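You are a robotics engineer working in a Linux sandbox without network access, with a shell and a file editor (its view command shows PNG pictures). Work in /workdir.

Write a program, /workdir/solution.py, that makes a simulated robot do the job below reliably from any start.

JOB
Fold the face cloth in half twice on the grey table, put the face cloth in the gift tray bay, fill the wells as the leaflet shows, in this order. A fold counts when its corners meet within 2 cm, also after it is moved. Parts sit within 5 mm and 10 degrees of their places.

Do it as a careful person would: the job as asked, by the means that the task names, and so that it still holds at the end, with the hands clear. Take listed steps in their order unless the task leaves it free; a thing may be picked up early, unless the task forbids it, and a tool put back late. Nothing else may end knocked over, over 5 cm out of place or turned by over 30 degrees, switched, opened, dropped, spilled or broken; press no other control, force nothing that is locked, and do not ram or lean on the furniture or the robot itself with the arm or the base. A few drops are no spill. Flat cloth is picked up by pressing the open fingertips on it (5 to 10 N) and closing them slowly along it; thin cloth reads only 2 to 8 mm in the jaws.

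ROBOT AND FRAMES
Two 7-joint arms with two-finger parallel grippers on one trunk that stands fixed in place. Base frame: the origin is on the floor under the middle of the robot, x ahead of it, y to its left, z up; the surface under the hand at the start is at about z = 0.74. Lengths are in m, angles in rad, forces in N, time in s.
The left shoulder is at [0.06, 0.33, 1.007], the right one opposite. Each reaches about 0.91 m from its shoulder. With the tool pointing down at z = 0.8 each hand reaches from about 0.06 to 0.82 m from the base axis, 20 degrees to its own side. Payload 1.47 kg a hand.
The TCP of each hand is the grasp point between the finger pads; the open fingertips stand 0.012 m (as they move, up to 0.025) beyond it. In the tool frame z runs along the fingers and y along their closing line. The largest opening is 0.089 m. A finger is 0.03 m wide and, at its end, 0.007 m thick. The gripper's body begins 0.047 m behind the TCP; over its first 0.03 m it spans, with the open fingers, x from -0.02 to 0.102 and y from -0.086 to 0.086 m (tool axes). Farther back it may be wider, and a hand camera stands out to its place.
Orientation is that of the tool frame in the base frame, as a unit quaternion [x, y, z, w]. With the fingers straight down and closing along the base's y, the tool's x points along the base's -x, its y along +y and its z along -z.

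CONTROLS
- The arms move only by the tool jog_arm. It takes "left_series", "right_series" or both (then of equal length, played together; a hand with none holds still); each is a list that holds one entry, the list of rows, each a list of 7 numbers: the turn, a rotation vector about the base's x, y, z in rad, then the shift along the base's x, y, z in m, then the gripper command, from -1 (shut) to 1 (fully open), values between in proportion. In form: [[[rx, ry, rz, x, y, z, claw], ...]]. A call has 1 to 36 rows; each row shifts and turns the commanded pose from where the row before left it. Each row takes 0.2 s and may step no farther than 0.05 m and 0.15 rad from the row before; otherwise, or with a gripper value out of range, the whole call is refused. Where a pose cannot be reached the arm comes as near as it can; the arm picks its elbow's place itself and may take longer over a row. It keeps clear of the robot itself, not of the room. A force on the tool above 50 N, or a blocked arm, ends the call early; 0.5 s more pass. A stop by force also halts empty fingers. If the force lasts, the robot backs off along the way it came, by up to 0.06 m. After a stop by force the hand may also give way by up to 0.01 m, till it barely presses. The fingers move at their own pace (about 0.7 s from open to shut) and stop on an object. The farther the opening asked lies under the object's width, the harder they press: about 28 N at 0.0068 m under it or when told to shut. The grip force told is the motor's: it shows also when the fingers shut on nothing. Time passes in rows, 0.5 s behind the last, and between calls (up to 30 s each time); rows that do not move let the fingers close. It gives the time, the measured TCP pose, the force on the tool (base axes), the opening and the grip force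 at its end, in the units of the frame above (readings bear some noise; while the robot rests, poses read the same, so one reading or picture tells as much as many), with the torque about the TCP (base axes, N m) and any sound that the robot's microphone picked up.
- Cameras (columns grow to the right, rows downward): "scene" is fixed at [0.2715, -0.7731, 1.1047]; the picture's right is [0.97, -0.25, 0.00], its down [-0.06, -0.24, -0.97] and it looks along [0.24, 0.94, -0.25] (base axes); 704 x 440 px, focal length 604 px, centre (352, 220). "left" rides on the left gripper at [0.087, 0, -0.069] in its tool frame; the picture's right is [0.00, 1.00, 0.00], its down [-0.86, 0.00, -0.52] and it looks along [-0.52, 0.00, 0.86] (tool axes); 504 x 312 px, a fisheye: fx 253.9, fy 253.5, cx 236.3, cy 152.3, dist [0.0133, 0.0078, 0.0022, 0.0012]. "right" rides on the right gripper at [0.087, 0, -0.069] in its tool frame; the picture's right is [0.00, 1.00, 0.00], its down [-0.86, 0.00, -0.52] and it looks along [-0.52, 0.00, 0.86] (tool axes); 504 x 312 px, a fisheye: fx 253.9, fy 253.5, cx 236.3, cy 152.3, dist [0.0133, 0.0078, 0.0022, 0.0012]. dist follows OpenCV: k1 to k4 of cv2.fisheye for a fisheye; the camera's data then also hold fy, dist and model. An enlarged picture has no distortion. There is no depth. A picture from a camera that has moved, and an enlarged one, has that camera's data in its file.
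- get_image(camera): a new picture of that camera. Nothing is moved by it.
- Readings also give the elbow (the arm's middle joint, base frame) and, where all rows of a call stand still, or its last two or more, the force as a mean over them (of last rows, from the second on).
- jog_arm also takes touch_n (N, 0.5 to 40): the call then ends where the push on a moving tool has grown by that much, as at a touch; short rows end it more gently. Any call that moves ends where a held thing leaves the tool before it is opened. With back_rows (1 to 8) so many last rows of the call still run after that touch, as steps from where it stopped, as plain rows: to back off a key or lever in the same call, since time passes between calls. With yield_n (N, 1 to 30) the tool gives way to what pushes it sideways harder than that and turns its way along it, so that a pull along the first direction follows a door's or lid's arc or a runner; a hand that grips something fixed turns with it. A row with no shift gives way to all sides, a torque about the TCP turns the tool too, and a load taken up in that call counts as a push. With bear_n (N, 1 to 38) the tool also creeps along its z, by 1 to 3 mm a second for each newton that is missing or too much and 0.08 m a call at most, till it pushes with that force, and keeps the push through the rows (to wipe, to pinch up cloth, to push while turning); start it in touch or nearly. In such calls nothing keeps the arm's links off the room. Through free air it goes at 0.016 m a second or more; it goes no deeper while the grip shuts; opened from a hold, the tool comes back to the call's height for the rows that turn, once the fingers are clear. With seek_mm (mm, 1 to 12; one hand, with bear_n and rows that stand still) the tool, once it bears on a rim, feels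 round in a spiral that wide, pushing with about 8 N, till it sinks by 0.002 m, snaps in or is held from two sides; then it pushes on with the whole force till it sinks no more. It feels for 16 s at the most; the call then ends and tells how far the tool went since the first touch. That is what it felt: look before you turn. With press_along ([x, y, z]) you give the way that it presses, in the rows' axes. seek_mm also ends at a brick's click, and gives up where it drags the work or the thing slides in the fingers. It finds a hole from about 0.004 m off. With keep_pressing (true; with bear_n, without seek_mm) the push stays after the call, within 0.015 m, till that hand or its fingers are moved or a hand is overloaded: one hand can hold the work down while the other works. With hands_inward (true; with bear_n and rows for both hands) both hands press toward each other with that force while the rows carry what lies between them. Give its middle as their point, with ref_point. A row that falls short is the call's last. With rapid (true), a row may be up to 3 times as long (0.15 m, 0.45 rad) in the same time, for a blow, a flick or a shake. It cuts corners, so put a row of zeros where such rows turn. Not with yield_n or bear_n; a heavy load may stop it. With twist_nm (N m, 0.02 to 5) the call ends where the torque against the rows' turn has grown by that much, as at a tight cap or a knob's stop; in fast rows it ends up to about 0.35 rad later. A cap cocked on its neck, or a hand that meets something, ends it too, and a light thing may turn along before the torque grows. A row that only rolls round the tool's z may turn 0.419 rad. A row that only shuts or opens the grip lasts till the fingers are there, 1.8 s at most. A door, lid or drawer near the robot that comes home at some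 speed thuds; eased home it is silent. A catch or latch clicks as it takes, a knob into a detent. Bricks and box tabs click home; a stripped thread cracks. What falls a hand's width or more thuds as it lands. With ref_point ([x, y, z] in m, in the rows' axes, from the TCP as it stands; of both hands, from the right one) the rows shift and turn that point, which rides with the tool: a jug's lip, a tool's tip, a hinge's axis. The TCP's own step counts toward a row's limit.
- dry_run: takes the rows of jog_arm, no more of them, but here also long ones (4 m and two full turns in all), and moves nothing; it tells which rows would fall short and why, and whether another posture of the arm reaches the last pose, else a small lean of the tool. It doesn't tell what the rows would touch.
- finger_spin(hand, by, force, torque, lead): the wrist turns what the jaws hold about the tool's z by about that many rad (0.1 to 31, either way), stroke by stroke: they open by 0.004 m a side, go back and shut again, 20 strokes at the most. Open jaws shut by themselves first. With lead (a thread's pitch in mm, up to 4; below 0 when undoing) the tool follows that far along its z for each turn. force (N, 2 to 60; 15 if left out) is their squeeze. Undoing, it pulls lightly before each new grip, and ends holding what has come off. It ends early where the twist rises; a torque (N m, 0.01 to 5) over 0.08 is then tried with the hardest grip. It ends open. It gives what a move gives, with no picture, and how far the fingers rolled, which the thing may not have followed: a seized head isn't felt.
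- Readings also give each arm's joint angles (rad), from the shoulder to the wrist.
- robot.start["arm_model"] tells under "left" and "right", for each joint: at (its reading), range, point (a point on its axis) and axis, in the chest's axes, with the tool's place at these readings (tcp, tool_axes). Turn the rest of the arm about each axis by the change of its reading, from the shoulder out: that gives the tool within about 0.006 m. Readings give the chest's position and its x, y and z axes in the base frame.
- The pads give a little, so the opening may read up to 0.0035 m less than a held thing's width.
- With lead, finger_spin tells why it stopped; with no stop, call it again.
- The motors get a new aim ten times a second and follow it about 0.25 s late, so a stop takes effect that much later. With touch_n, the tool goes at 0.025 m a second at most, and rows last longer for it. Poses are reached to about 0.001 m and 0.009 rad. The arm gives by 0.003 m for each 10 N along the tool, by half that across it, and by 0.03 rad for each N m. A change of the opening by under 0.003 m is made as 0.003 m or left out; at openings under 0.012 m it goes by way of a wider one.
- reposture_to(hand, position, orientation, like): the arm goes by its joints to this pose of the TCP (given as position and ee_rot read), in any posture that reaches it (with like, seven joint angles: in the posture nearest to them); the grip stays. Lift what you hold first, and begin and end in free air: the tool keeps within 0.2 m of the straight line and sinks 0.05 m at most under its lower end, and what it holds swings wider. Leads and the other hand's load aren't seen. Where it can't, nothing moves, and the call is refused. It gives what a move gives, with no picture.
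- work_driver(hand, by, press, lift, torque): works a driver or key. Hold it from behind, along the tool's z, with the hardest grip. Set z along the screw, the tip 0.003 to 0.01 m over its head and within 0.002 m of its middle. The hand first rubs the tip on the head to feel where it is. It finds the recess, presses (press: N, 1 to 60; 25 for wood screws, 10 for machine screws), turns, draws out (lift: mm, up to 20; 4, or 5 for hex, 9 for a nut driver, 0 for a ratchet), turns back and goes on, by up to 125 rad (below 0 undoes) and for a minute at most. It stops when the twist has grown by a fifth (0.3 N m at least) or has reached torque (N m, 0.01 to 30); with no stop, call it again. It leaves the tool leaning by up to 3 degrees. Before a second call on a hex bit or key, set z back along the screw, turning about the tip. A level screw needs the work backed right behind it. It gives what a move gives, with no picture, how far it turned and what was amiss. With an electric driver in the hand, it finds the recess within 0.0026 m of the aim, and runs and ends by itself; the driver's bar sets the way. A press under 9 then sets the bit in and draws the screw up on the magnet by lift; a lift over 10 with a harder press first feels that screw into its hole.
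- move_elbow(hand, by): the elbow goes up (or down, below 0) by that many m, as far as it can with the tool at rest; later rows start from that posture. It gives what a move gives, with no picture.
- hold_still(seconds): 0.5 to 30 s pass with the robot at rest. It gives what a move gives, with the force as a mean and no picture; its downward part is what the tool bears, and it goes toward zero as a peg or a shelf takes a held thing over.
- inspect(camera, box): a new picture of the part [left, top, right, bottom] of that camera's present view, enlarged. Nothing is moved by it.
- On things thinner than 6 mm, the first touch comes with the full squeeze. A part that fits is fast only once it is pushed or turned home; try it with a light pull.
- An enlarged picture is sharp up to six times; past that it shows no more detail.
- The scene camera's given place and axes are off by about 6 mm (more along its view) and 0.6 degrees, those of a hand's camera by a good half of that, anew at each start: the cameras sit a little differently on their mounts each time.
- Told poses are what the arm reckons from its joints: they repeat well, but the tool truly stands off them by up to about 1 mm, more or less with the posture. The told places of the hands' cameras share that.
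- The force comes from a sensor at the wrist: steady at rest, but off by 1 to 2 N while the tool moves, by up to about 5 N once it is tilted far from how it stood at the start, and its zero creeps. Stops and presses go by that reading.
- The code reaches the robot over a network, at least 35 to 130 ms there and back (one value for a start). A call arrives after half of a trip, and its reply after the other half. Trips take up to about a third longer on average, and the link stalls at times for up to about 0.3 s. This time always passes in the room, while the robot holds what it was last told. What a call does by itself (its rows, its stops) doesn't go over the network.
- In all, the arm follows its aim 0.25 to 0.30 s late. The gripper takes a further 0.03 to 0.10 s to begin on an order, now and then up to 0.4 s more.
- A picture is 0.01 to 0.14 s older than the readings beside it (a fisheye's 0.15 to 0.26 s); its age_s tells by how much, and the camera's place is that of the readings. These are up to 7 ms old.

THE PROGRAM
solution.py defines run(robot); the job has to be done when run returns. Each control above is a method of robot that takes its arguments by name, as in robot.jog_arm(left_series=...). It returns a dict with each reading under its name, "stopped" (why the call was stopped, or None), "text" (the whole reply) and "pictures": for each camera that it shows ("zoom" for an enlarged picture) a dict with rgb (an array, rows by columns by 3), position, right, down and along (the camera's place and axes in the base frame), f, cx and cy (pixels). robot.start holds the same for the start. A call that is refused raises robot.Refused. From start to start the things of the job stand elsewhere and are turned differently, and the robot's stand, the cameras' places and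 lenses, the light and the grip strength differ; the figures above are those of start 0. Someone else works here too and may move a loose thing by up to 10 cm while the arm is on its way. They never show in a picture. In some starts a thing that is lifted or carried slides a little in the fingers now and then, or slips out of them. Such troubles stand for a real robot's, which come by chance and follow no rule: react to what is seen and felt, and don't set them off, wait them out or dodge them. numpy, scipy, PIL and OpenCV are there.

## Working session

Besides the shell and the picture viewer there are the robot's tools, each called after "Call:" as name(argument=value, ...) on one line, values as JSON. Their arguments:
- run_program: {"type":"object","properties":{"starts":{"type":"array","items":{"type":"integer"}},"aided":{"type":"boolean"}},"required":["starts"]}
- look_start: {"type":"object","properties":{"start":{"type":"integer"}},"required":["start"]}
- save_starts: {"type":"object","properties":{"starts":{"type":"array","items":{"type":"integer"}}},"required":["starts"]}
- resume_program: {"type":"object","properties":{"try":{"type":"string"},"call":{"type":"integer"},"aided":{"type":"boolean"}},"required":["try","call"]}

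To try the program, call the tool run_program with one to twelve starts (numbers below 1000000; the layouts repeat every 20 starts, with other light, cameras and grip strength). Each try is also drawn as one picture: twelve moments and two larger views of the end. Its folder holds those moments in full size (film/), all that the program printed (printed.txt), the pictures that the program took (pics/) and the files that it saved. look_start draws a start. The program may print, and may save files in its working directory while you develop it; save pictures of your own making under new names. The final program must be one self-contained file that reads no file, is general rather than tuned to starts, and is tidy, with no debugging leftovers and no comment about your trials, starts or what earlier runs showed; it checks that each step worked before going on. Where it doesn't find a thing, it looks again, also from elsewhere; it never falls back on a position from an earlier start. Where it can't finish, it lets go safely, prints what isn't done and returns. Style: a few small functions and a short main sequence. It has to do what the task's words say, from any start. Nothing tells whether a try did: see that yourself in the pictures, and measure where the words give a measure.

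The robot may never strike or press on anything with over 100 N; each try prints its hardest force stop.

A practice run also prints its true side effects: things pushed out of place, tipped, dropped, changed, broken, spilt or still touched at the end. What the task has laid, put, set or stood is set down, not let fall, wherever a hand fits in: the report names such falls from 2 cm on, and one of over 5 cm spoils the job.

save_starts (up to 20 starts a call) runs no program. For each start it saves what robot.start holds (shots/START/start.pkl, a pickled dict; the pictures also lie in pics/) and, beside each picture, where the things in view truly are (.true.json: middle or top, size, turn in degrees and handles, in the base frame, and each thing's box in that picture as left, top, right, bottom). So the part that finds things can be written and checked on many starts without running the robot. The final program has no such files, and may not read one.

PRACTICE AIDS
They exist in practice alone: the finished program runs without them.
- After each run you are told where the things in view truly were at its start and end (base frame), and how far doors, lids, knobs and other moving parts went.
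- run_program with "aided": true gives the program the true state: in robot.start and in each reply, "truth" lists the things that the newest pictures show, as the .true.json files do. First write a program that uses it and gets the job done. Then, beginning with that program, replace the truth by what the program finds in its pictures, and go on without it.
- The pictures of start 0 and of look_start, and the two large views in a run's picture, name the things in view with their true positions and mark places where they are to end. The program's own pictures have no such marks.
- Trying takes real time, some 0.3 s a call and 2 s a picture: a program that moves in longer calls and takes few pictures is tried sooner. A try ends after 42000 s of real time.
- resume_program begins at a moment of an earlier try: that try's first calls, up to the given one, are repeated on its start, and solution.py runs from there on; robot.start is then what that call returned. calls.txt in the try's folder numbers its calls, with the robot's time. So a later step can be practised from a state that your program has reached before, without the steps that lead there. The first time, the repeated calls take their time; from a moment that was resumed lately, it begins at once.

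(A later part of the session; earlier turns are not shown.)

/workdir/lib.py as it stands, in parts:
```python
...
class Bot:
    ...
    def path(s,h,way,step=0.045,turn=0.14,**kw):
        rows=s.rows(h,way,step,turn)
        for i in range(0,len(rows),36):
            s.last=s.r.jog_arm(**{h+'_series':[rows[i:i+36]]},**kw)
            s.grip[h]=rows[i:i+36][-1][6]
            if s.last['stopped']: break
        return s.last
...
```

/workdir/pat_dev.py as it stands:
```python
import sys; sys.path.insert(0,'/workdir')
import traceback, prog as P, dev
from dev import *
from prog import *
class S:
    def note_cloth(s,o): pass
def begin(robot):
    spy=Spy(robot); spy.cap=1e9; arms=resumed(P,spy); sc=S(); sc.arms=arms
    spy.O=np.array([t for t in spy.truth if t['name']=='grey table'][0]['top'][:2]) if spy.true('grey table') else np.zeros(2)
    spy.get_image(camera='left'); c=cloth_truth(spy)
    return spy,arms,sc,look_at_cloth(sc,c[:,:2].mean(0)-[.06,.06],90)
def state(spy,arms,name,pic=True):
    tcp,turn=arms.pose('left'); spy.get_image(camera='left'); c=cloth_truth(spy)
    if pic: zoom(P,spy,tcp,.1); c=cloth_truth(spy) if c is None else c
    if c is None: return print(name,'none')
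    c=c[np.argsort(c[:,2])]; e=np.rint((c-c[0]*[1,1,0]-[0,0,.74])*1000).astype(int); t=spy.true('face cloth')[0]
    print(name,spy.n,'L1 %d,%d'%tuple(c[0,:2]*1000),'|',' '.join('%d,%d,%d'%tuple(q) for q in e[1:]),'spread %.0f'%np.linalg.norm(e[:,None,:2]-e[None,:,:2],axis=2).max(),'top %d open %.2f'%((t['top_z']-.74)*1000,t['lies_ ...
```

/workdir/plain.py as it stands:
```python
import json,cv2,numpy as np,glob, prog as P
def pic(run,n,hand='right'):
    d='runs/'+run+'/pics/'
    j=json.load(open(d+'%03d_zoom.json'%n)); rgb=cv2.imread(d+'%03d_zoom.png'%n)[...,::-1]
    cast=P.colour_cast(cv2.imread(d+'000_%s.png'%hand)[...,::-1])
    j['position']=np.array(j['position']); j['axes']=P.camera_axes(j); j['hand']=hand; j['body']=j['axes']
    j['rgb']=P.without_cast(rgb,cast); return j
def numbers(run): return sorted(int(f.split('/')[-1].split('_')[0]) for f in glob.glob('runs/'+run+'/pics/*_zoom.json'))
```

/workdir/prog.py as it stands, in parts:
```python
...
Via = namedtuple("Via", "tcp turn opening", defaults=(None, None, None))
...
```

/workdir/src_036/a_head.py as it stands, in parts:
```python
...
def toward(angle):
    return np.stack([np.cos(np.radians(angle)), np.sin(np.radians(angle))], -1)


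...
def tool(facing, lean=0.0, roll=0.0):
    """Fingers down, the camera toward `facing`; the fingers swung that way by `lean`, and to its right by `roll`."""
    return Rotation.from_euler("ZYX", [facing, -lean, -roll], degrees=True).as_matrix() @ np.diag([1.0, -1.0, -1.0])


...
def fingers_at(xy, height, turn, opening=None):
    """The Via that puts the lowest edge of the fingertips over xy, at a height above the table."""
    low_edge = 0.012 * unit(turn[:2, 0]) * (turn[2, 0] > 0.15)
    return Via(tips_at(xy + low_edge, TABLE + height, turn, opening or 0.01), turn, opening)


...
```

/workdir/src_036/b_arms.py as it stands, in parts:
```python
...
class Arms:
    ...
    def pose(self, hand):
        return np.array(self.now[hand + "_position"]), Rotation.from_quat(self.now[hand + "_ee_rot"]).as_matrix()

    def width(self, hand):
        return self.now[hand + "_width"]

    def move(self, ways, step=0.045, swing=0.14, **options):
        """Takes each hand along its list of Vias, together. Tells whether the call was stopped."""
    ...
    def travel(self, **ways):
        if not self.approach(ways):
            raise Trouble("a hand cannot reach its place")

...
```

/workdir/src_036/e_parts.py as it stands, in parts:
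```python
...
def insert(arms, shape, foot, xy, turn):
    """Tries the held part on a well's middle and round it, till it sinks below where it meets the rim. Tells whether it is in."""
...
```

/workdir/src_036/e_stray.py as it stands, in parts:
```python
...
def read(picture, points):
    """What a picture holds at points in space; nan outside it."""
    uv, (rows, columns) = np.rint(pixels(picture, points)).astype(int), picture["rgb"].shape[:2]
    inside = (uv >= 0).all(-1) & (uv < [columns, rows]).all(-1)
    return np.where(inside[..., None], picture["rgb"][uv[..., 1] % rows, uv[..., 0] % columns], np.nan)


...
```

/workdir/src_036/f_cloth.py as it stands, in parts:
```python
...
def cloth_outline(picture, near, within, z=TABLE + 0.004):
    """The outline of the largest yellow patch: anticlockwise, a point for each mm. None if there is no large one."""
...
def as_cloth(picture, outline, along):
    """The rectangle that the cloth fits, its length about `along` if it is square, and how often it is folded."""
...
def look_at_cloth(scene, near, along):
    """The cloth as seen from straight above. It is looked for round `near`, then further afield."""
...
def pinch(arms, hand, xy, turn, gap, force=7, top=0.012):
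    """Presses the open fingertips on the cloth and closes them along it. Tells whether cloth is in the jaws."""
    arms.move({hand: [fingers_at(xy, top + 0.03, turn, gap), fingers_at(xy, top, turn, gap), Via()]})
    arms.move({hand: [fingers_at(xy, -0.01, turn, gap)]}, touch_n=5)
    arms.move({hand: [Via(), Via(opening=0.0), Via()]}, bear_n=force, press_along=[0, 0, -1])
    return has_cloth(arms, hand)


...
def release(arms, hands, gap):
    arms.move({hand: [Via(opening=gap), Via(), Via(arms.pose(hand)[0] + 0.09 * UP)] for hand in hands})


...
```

```bash
cd /workdir; grep -n "^END_GRIP" src_02[68]/f_cloth.py src_03*/f_cloth.py | cut -c1-120; cat > t53.py <<'E'
import glob,re,sys,pickle,numpy as np, prog as P
np.set_printoptions(suppress=True,linewidth=200,precision=2)
rows=[]
for d in sorted(sum([glob.glob('runs/%s_start*'%r) for r in sys.argv[1:]],[])):
  try:
    L=[l for l in open(d+'/log.txt') if ' cloth folds' in l]
    def load(l):
        n=int(l.split()[0]); p,tr,now=pickle.load(open(d+'/pic_%03d.pkl'%n,'rb')); p['rgb']=p['rgb'].astype(np.float32)
        return n,p,np.array([t for t in tr if t['name']=='face cloth'][0]['own_corners'])
    i=[k for k,l in enumerate(L) if 'folds 1 rag 0' in l]
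    if not i or i[-1]+1>=len(L): continue
    n,p,c=load(L[i[-1]]); o=P.cloth_outline(p,p['point'][:2],.27,P.TABLE+.01); s=P.as_cloth(p,o,90)
    A=np.array([P.toward(s.along-90),P.toward(s.along)]); q=(c[:,:2]-s.middle)@A.T*1000
    n2,p2,c2=load(L[i[-1]+1]); q2=(c2[:,:2]-s.middle)@A.T*1000
    left=np.argsort(-q[:,1])[:2]; bl=left[c2[left,2].argmin()]; tl=left[c2[left,2].argmax()]
    br=[k for k in range(4) if k not in left and (k-bl)%2][0]; tr=6-bl-tl-br
    w=[float(re.search(r'left_width: ([\d.]+)',l)[1])*1000 for l in open(d+'/texts.txt') if n<int(l.split()[0])<n2 and 'bear_n' in l]
    oo=(o-s.middle)@A.T*1000
    def end(sign,x0,x1): m=(oo[:,0]>x0)&(oo[:,0]<x1)&(oo[:,1]*sign>100); return np.median(oo[m,1])
    def sidex(sign,y0,y1): m=(oo[:,1]>y0)&(oo[:,1]<y1)&(oo[:,0]*sign>40); return np.median(oo[m,0])
    rows.append(dict(run=d[5:8],s=d[14:],L=s.length*1000,W=s.width*1000,a=s.along,BLx=q[bl,0],BLy=q[bl,1],BRx=q[br,0],BRy=q[br,1],TLx=q[tl,0],TLy=q[tl,1],TRx=q[tr,0],TRy=q[tr,1],w=w[-1],nw=len(w),
      Rf=end(-1,25,55),Rm=end(-1,-15,15),Rn=end(-1,-55,-25),Lf=end(1,25,55),Lm=end(1,-15,15),Ln=end(1,-55,-25),FR=sidex(1,-120,-80),FL=sidex(1,80,120),NR=sidex(-1,-120,-80),NL=sidex(-1,80,120),
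      mv=q2[bl,1]-q[bl,1],D=q2[br,1]-q2[bl,1],X=q2[br,0]-q2[bl,0],top=q2[br,1],third=q2[tr,1]-q2[bl,1]))
  except Exception as e: print(d,e)
pickle.dump(rows,open('t53.pkl','wb'))
E
python t53.py 026 029 030 033 038; cat > t54.py <<'E'
import pickle,numpy as np,itertools
R=[r for r in pickle.load(open('t53.pkl','rb')) if r['nw']==1]; print(len(R))
runs=sorted({r['run'] for r in R}); I=np.array([[r['run']==k for k in runs] for r in R],float)
F=[k for k in R[0] if k not in('run','s','D','X','top','third','mv','nw')]
for k in runs: print(k,np.mean([r['D'] for r in R if r['run']==k]).round(1),np.std([r['D'] for r in R if r['run']==k]).round(1))
for tgt in ('D','top','mv','third'):
    y=np.array([r[tgt] for r in R])
    def fit(fs):
        X=np.c_[I,np.array([[r[f] for f in fs] for r in R]).reshape(len(R),-1)]; H=X@np.linalg.pinv(X); e=(y-H@y)/(1-np.diag(H)); return e.std(),np.linalg.lstsq(X,y,rcond=None)[0][len(runs):]
    print(tgt,'base %.2f'%fit([])[0])
    for n in (1,2,3,4):
        best=sorted((fit(fs)[0],fs) for fs in itertools.combinations(F,n))[:3]
        print('  ',' ; '.join('%.2f %s %s'%(e,fs,fit(fs)[1].round(2)) for e,fs in best).replace("'",''))
E
python t54.py
```

```text
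src_030/f_cloth.py:111:END_GRIP, END_GOAL, END_GAP = -0.1135, (0.0775, 0.0045), 0.044  # from the strip's middle
src_031/f_cloth.py:111:END_GRIP, END_GOAL, END_GAP = -0.1135, (0.0725, 0.0045), 0.044  # from the strip's middle
src_032/f_cloth.py:111:END_GRIP, END_GOAL, END_GAP = -0.1135, (0.0725, 0.0045), 0.044  # from the strip's middle
src_036/f_cloth.py:117:END_GRIP, END_GOAL, END_GAP = -0.1135, (0.078, 0.0035), 0.044  # from the strip's middle
59
026 4.7 2.8
029 7.6 3.9
030 7.6 3.4
033 2.7 3.3
038 7.7 4.4
D base 3.93
   3.51 (BRy,) [-1.09] ; 3.53 (w,) [-2.24] ; 3.56 (Ln,) [0.93]
   3.26 (w, Ln) [-1.85  0.77] ; 3.29 (BRy, w) [-0.84 -1.68] ; 3.31 (BLy, w) [-0.83 -1.88]
   2.99 (w, Rm, Lm) [-1.98 -5.1  -4.52] ; 3.12 (L, w, Lm) [ 2.13 -1.92 -3.35] ; 3.13 (BRy, Lm, Ln) [-1.4  -2.68  2.14]
   2.86 (BRy, w, Lm, Ln) [-1.18 -1.7  -2.73  2.16] ; 2.95 (BRy, w, Rm, Lm) [-0.6  -1.81 -4.7  -4.56] ; 2.95 (BRy, Lm, Ln, NR) [-1.56 -2.87  2.38  1.56]
top base 2.94
   2.86 (w,) [-1.] ; 2.86 (Ln,) [0.43] ; 2.90 (BRy,) [-0.42]
   2.80 (w, FL) [-1.04  0.74] ; 2.81 (L, Lm) [ 1.35 -2.22] ; 2.82 (Lm, Ln) [-1.1   1.23]
   2.74 (BRy, Lm, Ln) [-0.68 -1.84  1.42] ; 2.74 (w, Lm, Ln) [-0.98 -1.27  1.28] ; 2.74 (L, w, Lm) [ 1.34 -0.9  -2.31]
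   2.69 (BRy, w, Lm, Ln) [-0.57 -0.82 -1.86  1.42] ; 2.70 (L, w, Lf, Lm) [ 2.08 -0.92 -1.09 -2.82] ; 2.73 (L, w, Lm, Ln) [ 0.79 -0.95 -2.29  0.89]
mv base 2.20
   2.04 (NR,) [-1.2] ; 2.10 (TLy,) [-0.43] ; 2.12 (W,) [0.52]
   1.99 (w, NR) [ 0.68 -1.1 ] ; 2.02 (W, w) [0.57 0.88] ; 2.03 (TLy, NR) [-0.28 -0.9 ]
   1.96 (BLx, w, NR) [ 0.3   0.82 -1.2 ] ; 1.96 (BLy, w, NR) [-0.3   0.82 -0.96] ; 1.98 (BLy, BRy, NR) [-0.57  0.54 -1.32]
   1.92 (BLy, Rm, Lm, NR) [-0.53  2.44  2.06 -1.37] ; 1.93 (BLx, BLy, BRy, NR) [ 0.31 -0.6   0.65 -1.5 ] ; 1.93 (BLx, BLy, w, NR) [ 0.27 -0.27  0.94 -1.07]
third base 3.33
   3.13 (w,) [-1.51] ; 3.23 (TRy,) [-0.59] ; 3.24 (Ln,) [0.52]
   2.85 (TRy, w) [-0.77 -1.91] ; 2.95 (Lm, Ln) [-2.06  2.04] ; 3.04 (TLy, w) [-0.58 -1.75]
   2.69 (w, Lm, Ln) [-1.59 -2.34  2.11] ; 2.84 (BLx, TRy, w) [-0.32 -0.72 -2.04] ; 2.85 (TRy, w, NR) [-0.94 -1.9   0.75]
   2.65 (BRy, w, Lm, Ln) [-0.59 -1.43 -2.95  2.25] ; 2.65 (TRy, w, Lm, Ln) [-0.46 -1.8  -1.86  1.69] ; 2.68 (TRx, w, Lm, Ln) [-0.18 -1.64 -2.22  2.19]
```

```bash
cd /workdir
cat > solution.py <<'E'
import sys; sys.path.insert(0,'/workdir')
from pat_dev import *
def run(robot):
    spy,arms,sc,sq=begin(robot); state(spy,arms,'before',False)
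    ahead,side=toward(sq.along),toward(sq.along-90); turn=tool(sq.along-90); gap=.03
    xy=sq.middle+(sq.length/2-.035)*ahead+.02*side
    arms.travel(left=fingers_at(xy,.1,turn,gap))
    pinch(arms,'left',xy,turn,gap,5,top=.035); print('w',arms.width('left'),arms.pose('left')[0]); state(spy,arms,'pinched')
    z=arms.pose('left')[0][2]-fingers_at(xy,0,turn).tcp[2]; print('z',z)
    at=lambda d,h:fingers_at(xy+d*ahead,h,turn)
    arms.move({'left':[at(0,.045),at(-.04,.06),Via()]},step=.02); state(spy,arms,'back')
    arms.move({'left':[at(-.012,.035),at(-.011,.024),Via()]},step=.02); state(spy,arms,'forward')
    release(arms,['left'],gap); state(spy,arms,'after')
    c=look_at_cloth(sc,sq.middle,90); print(c[1:])
E
```

```text
(no output)
```

Call:
resume_program(try="038_start229", call=104, aided=true)

```text
start 229: the program ran to its end; ended at 184 s after 27 calls; force stops 0; side effects: none; picture: runs/040_start229/film.png
truly, at the start (base frame, m): face cloth middle [0.56, 0.284, 0.76], its own corners [[0.576, 0.357, 0.743], [0.504, 0.294, 0.743], [0.536, 0.143, 0.743], [0.662, 0.344, 0.744]], 36% lying open; grey table top [0.709, 0.261, 0.74], turned -90.0 degrees; gift tray bay top [0.626, 0.041, 0.744], turned -90.0 degrees; yellow guest soap middle [0.485, 0.047, 0.752], turned 71.0 degrees; orange guest soap middle [0.379, -0.011, 0.752], turned -50.0 degrees; red guest soap middle [0.346, 0.123, 0.752], turned 153.0 degrees; purple guest soap middle [0.48, -0.149, 0.752], turned -2.0 degrees; blue guest soap middle [0.412, -0.16, 0.752], turned 104.0 degrees; green guest soap middle [0.423, -0.085, 0.752], turned -86.0 degrees; bath oil vial middle [0.419, 0.132, 0.774], turned 90.0 degrees; bath oil vial middle [0.351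, -0.117, 0.774], turned -85.0 degrees; lip balm stick middle [0.486, 0.152, 0.772], turned -148.0 degrees; lip balm stick middle [0.472, 0.104, 0.772], turned -137.0 degrees; lip balm stick middle [0.478, -0.075, 0.772], turned 31.0 degrees; gift tray middle [0.626, -0.037, 0.752], turned -90.0 degrees; yellow soap strip middle [0.599, -0.286, 0.747], turned -1.0 degrees
truly, at the end (base frame, m): face cloth middle [0.42, 0.455, 0.755], its own corners [[0.475, 0.52, 0.743], [0.467, 0.52, 0.755], [0.428, 0.511, 0.755], [0.478, 0.525, 0.748]], 25% lying open; grey table top [0.709, 0.261, 0.74], turned -90.0 degrees; gift tray bay top [0.626, 0.041, 0.744], turned -90.0 degrees; yellow guest soap middle [0.485, 0.047, 0.752], turned 71.0 degrees; orange guest soap middle [0.379, -0.011, 0.752], turned -50.0 degrees; red guest soap middle [0.346, 0.123, 0.752], turned 153.0 degrees; purple guest soap middle [0.48, -0.149, 0.752], turned -2.0 degrees; blue guest soap middle [0.412, -0.16, 0.752], turned 104.0 degrees; green guest soap middle [0.423, -0.085, 0.752], turned -86.0 degrees; bath oil vial middle [0.416, 0.118, 0.774], turned 90.0 degrees; bath oil vial middle [0.351, -0.117, 0.774], turned -85.0 degrees; lip balm stick middle [0.417, 0.058, 0.772], turned 177.0 degrees; lip balm stick middle [0.472, 0.104, 0.772], turned -137.0 degrees; lip balm stick middle [0.478, -0.075, 0.772], turned 31.0 degrees; orange soap strip middle [0.599, -0.417, 0.747], turned -1.0 degrees; blue soap strip middle [0.599, -0.46, 0.747], turned 0.0 degrees
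before 9 L1 480,510 | -2,3,9 -3,21,17 -9,13,21 spread 21 top 35 open 0.27
w 0.0076 [0.438  0.4949 0.7796]
pinched 15 L1 480,515 | -2,3,8 -6,20,18 -9,1,21 spread 21 top 33 open 0.26
z 0.014738446977869746
back 18 L1 475,517 | 2,4,8 -43,-13,19 1,-43,54 spread 53 top 73 open 0.24
forward 21 L1 476,518 | 2,5,8 -47,-10,13 -2,-15,21 spread 51 top 40 open 0.25
after 24 L1 475,520 | 3,5,8 -8,0,15 -47,-9,15 spread 52 top 48 open 0.25
(array([0.4204, 0.4576]), np.float64(96.11683654237231), np.float64(0.13779689038287457), np.float64(0.1395774210671082), 2, np.False_)
```

```bash
cd /workdir
cat > t55.py <<'E'
import glob,re,pickle,numpy as np, prog as P
np.set_printoptions(suppress=True,linewidth=200,precision=0)
for d in sorted(glob.glob('runs/038_start*')):
    L=open(d+'/log.txt').read().split('\n')
    v=lambda s:np.array([[int(x) for x in t.split(',')] for t in re.findall(r'-?\d+,-?\d+,-?\d+',s)])
    i=[k for k,l in enumerate(L) if 'folds 1 rag 0' in l][-1]; c0=v(L[i]); st=[v(l) for l in L if 'ST second' in l]
    l=[l for l in L[i:] if 'folds 2' in l][0]; m=np.array([*map(int,re.search(r'at (-?\d+),(-?\d+)',l).groups()),0]); c1=v(l)+m
    a=int(re.search(r' a(\d+)',L[i])[1])+.5; A=np.array([[*P.toward(a-90),0],[*P.toward(a),0],[0,0,1]]); tp,te=st[0][0],st[1][0]
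    f=lambda q:'(%3.0f,%3.0f,%2.0f)'%tuple(A@q)
    z=np.array([1,1,0])
    print(d[-3:],'BR-pinch',f(c0[1]-tp*z),'pinched',f(st[0][2]-tp*z),f(st[0][3]-tp*z),'held',f(st[1][2]-te*z),f(st[1][3]-te*z),'final',f(c1[1]-te*z),f(c1[2]-te*z),'BL',f(st[1][1]-te*z),f(c1[0]-te*z),re.search(r'w[\d.]+',[l for l in L if 'ST second' in l][1])[0])
E
python t55.py; python - <<'E'
import cv2,glob,numpy as np
t=[]
for s in (223,212,228,229,230,232):
    d='/workdir/runs/038_start%d'%s; n=[int(l.split()[2]) for l in open(d+'/log.txt') if 'ST second' in l]
    t.append(np.vstack([cv2.resize(cv2.imread(d+'/sc_%03d.jpg'%k),(320,240),interpolation=cv2.INTER_AREA) for k in n]))
cv2.imwrite('/workdir/v/a.png',np.hstack(t))
E
```

```text
212 BR-pinch ( 59,-30, 3) pinched ( 47,-33, 3) ( 58,-27, 6) held ( 53,-29,27) ( 63,-19,34) final ( 65, 44,24) ( 67, 52,19) BL ( 66, 43, 4) ( 66, 42, 4) w10.9
216 BR-pinch ( 55,-29, 3) pinched ( 45,-35, 3) ( 57,-29,12) held ( 50,-31,28) ( 66,-16,37) final ( 64, 48,24) ( 70, 55,20) BL ( 66, 40, 3) ( 68, 41, 3) w10.3
220 BR-pinch ( 59,-31, 3) pinched ( 45,-36, 3) ( 58,-30, 8) held ( 53,-29,27) ( 64,-18,36) final ( 66, 51,23) ( 69, 57,18) BL ( 67, 40, 5) ( 68, 41, 5) w9.9
223 BR-pinch ( 61,-28, 3) pinched ( 50,-34, 3) ( 54,-30, 9) held ( 54,-31,29) ( 59,-23,36) final ( 65, 46,25) ( 66, 57,21) BL ( 64, 46, 3) ( 64, 49, 3) w10.5
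224 BR-pinch ( 60,-30, 3) pinched ( 47,-33, 3) ( 58,-28, 7) held ( 54,-27,27) ( 63,-17,35) final ( 63, 48,23) ( 67, 56,19) BL ( 65, 40, 4) ( 65, 39, 4) w10.5
225 BR-pinch ( 57,-32, 3) pinched ( 44,-37, 3) ( 56,-31, 7) held ( 51,-29,27) ( 65,-17,36) final ( 62, 47,23) ( 68, 54,19) BL ( 63, 38, 4) ( 65, 39, 3) w10.8
228 BR-pinch ( 61,-26, 3) pinched ( 49,-31, 3) ( 56,-27, 7) held ( 56,-25,27) ( 61,-18,35) final ( 64, 51,22) ( 65, 60,17) BL ( 65, 44, 4) ( 65, 44, 4) w10.0
229 BR-pinch ( 57,-28, 3) pinched ( 45,-34, 3) ( 58,-32, 3) held ( 50,-28,27) ( 67,-14,31) final ( 56, 52,21) ( 63, 59,17) BL ( 64, 38, 3) ( 64, 38, 3) w10.1
230 BR-pinch ( 57,-32, 3) pinched ( 54,-23, 3) ( 56,-28,21) held ( 55,-21,31) ( 58,-15,52) final ( 62, 50,21) ( 68, 59,14) BL ( 68, 39, 3) ( 68, 38, 3) w8.5
231 BR-pinch ( 59,-30, 3) pinched ( 45,-37, 3) ( 58,-30,11) held ( 50,-33,27) ( 65,-18,39) final ( 65, 46,24) ( 70, 53,20) BL ( 67, 40, 3) ( 68, 41, 3) w9.9
232 BR-pinch ( 60,-30, 3) pinched ( 46,-37, 3) ( 59,-29, 9) held ( 53,-32,27) ( 66,-19,36) final ( 68, 50,23) ( 72, 57,18) BL ( 70, 39, 4) ( 71, 40, 4) w10.8
233 BR-pinch ( 56,-28, 3) pinched ( 46,-30, 3) ( 61,-29,10) held ( 52,-25,27) ( 67,-18,38) final ( 58, 48,22) ( 70, 54,18) BL ( 63, 38, 3) ( 63, 38, 3) w10.3
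```

View /workdir/v/a.png

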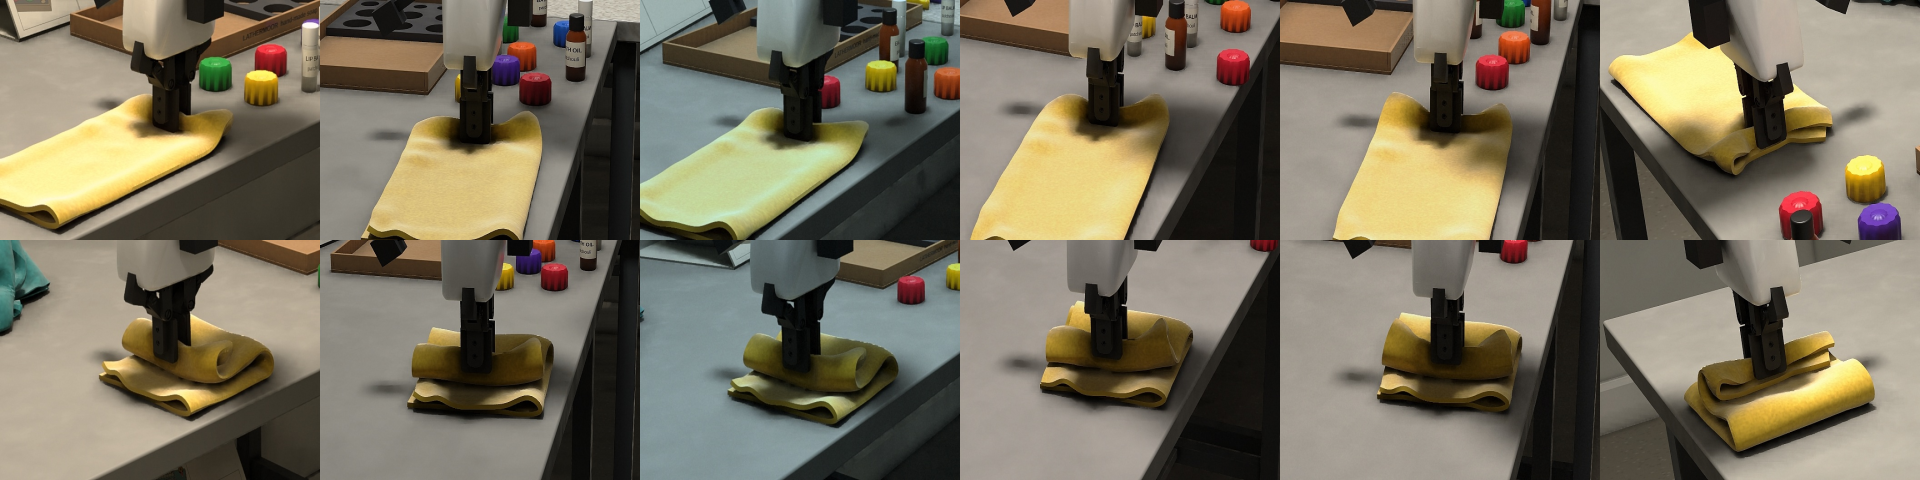

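```bash
cd /workdir
python - <<'E'
import cv2,glob,numpy as np,pickle
t=[]
for s in (223,212,229,230):
    d='/workdir/runs/038_start%d'%s; n=[int(l.split()[1]) for l in open(d+'/log.txt') if ' CU' in l]
    t.append(np.hstack([cv2.resize(np.nan_to_num(pickle.load(open(d+'/pic_%03d.pkl'%k,'rb'))[0]['rgb'].astype(np.float32))[...,::-1].clip(0,255).astype(np.uint8),(320,320),interpolation=cv2.INTER_AREA) for k in n]))
cv2.imwrite('/workdir/v/a.png',np.vstack(t))
E
```

```text
(no output)
```

View /workdir/v/a.png

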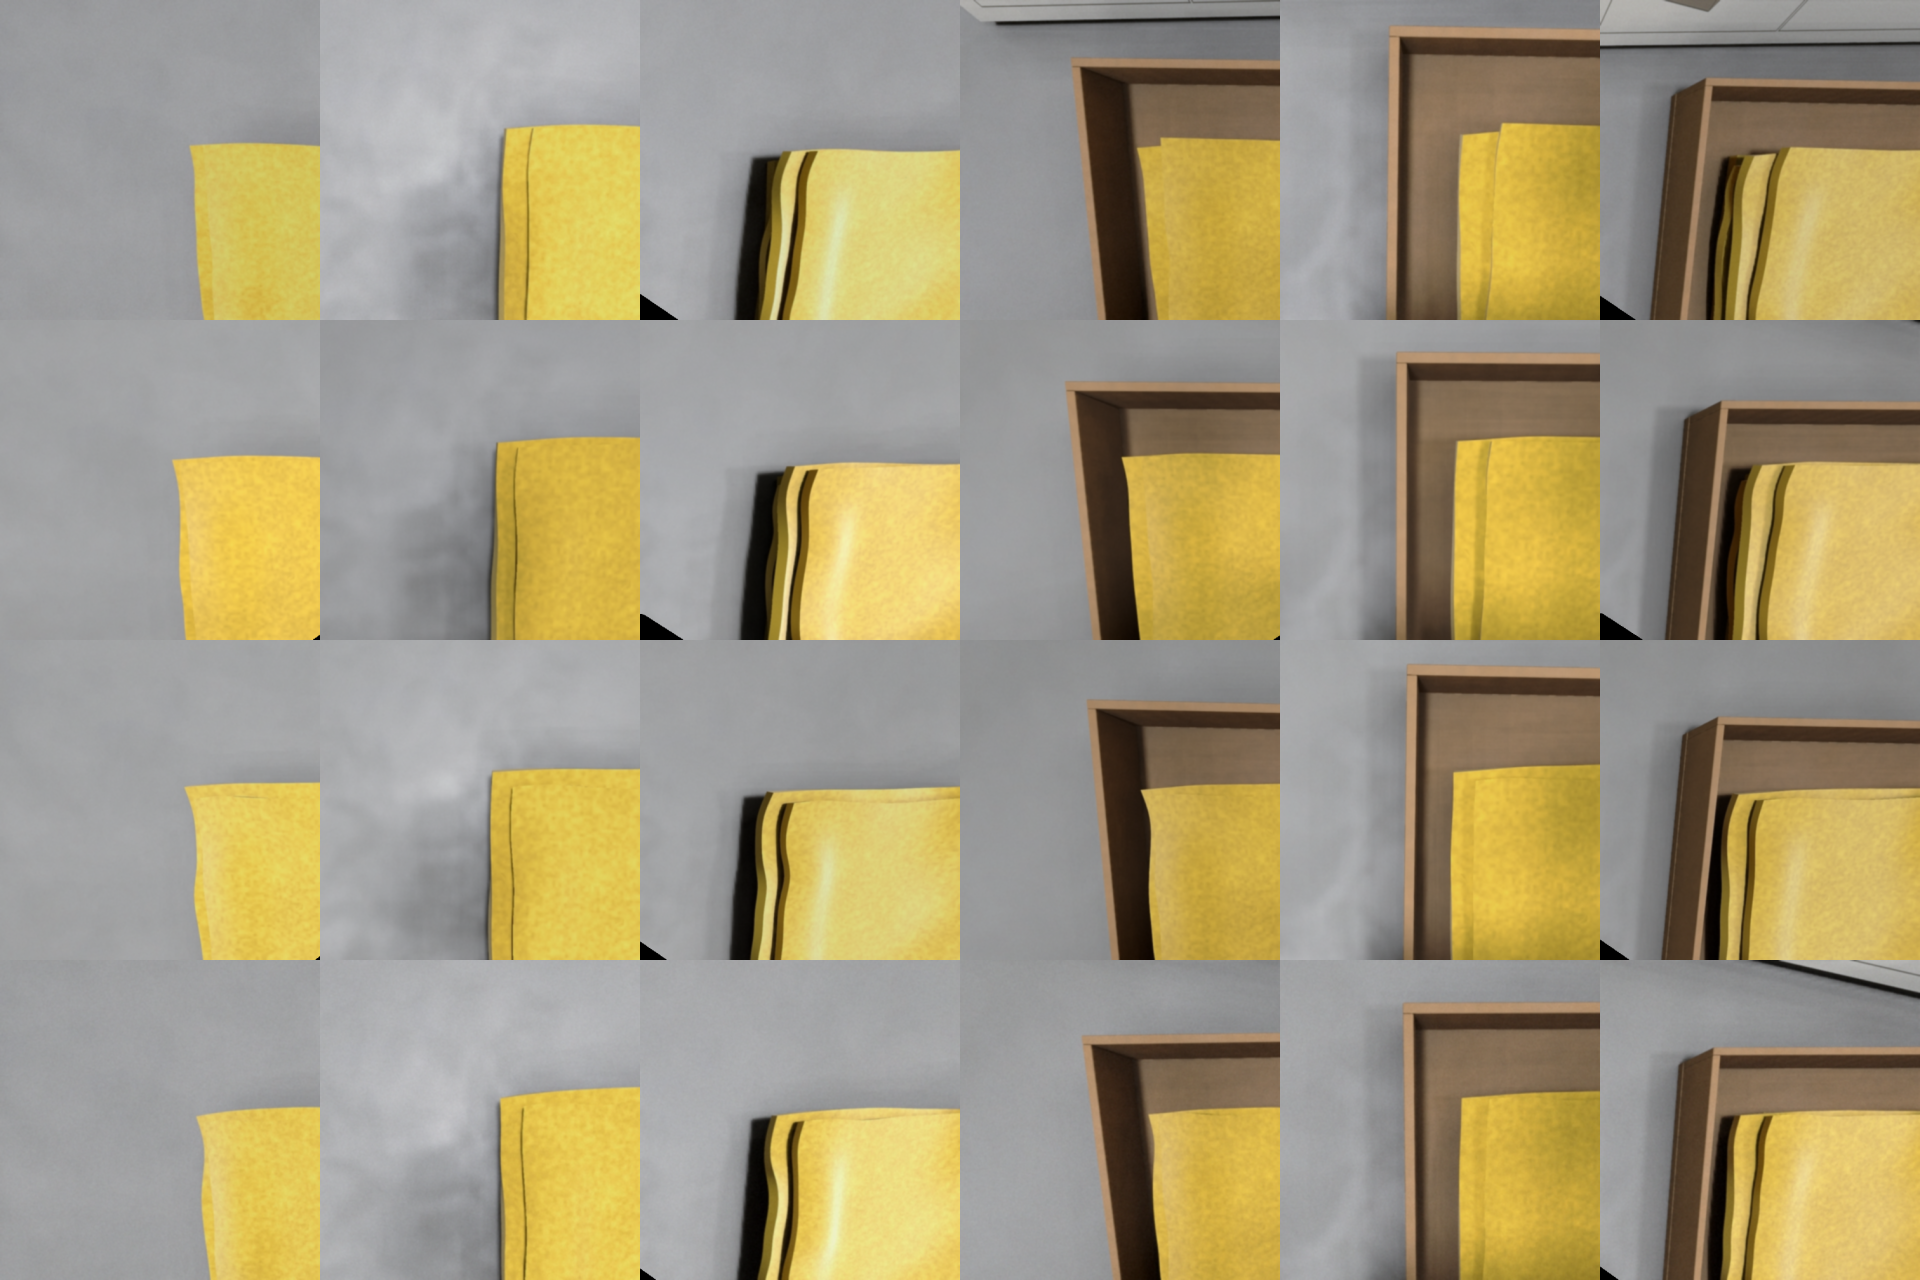

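```bash
cd /workdir; cat > t56.py <<'E'
from plain import *
np.set_printoptions(suppress=True,precision=2,linewidth=200)
run='036_start226'; calls=[l.split() for l in open('runs/%s/calls.txt'%run)]
ins=[i for i,c in enumerate(calls) if c[-1]=='inspect']; ns=numbers(run); print(len(ins),len(ns))
for k,(i,n) in enumerate(zip(ins,ns)):
    j=json.load(open('runs/%s/pics/%03d_zoom.json'%(run,n)))
    gap=[c[-1][0] for c in calls[i+1:ins[k+1]]] if k+1<len(ins) else []
    if j['position'][2]<.9 or ('r' in gap and n>0): print(n,'call',calls[i][0],'t',calls[i][1],np.array(j['position']),np.array(j['along']),''.join(gap))
E
python t56.py | head -70; python -c "
import cv2;im=cv2.imread('/workdir/runs/036_start226/pics/045_zoom.png')[...,::-1];print(im[270,180:300:6].tolist())"
```

```text
633 633
188 call 161 t 192.6 [0.65 0.06 1.01] [-0.37 -0.17 -0.92] jjrjh
204 call 174 t 212.1 [0.6  0.34 1.16] [-0.11 -0.   -0.99] jjjrjh
239 call 206 t 256.6 [0.48 0.4  1.16] [-0.1  -0.   -0.99] jjjrjh
304 call 267 t 321.2 [0.64 0.28 0.99] [ 0.16  0.13 -0.98] jjrjh
312 call 273 t 334.1 [0.76 0.21 0.97] [ 0.27  0.27 -0.92] jjjjjjrjh
857 call 799 t 961.6 [0.48 0.4  0.97] [ 0.2   0.27 -0.94] jjrjh
865 call 805 t 974.2 [0.76 0.22 0.97] [ 0.26  0.26 -0.93] jjrjh
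872 call 811 t 986.6 [0.61 0.22 0.88] [ 0.58  0.54 -0.61] jjrjh
1148 call 1081 t 1293.5 [0.48 0.4  0.97] [ 0.21  0.27 -0.94] jjrjh
1155 call 1087 t 1305.9 [0.76 0.22 0.97] [ 0.26  0.26 -0.93] jjrjh
1162 call 1093 t 1317.5 [0.61 0.22 0.88] [ 0.58  0.53 -0.62] jjrjh
1480 call 1405 t 1684.1 [0.48 0.4  0.97] [ 0.2   0.27 -0.94] jjrjh
1487 call 1411 t 1697.0 [0.76 0.22 0.97] [ 0.26  0.26 -0.93] jjrjjjjjh
1671 call 1592 t 1900.7 [0.48 0.4  0.97] [ 0.2   0.27 -0.94] jjrjh
1679 call 1598 t 1913.1 [0.76 0.22 0.97] [ 0.26  0.26 -0.93] jjrjh
1686 call 1604 t 1925.2 [0.61 0.22 0.88] [ 0.59  0.54 -0.6 ] jjrjh
1869 call 1784 t 2134.0 [0.48 0.4  0.97] [ 0.2   0.27 -0.94] jjrjh
1876 call 1790 t 2145.1 [0.76 0.22 0.97] [ 0.26  0.25 -0.93] jjrjjjjjh
1929 call 1842 t 2215.3 [ 0.55 -0.09  1.01] [ 0.15  0.06 -0.99] jjrjh
2044 call 1956 t 2339.5 [0.48 0.4  0.97] [ 0.21  0.27 -0.94] jjrjh
2051 call 1962 t 2352.3 [0.76 0.22 0.97] [ 0.27  0.26 -0.93] jjrjjjjjh
2226 call 2134 t 2556.4 [0.48 0.4  0.97] [ 0.21  0.27 -0.94] jjrjh
2233 call 2140 t 2569.3 [0.76 0.22 0.97] [ 0.27  0.26 -0.93] jjrjjjjjh
[[251, 232, 212], [242, 225, 202], [243, 222, 202], [239, 217, 196], [245, 230, 214], [250, 250, 248], [254, 254, 253], [255, 255, 255], [255, 255, 255], [252, 253, 251], [255, 255, 255], [255, 255, 255], [252, 251, 252], [253, 254, 254], [253, 254, 253], [255, 253, 255], [160, 151, 143], [122, 110, 97], [124, 112, 99], [141, 128, 116]]
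```

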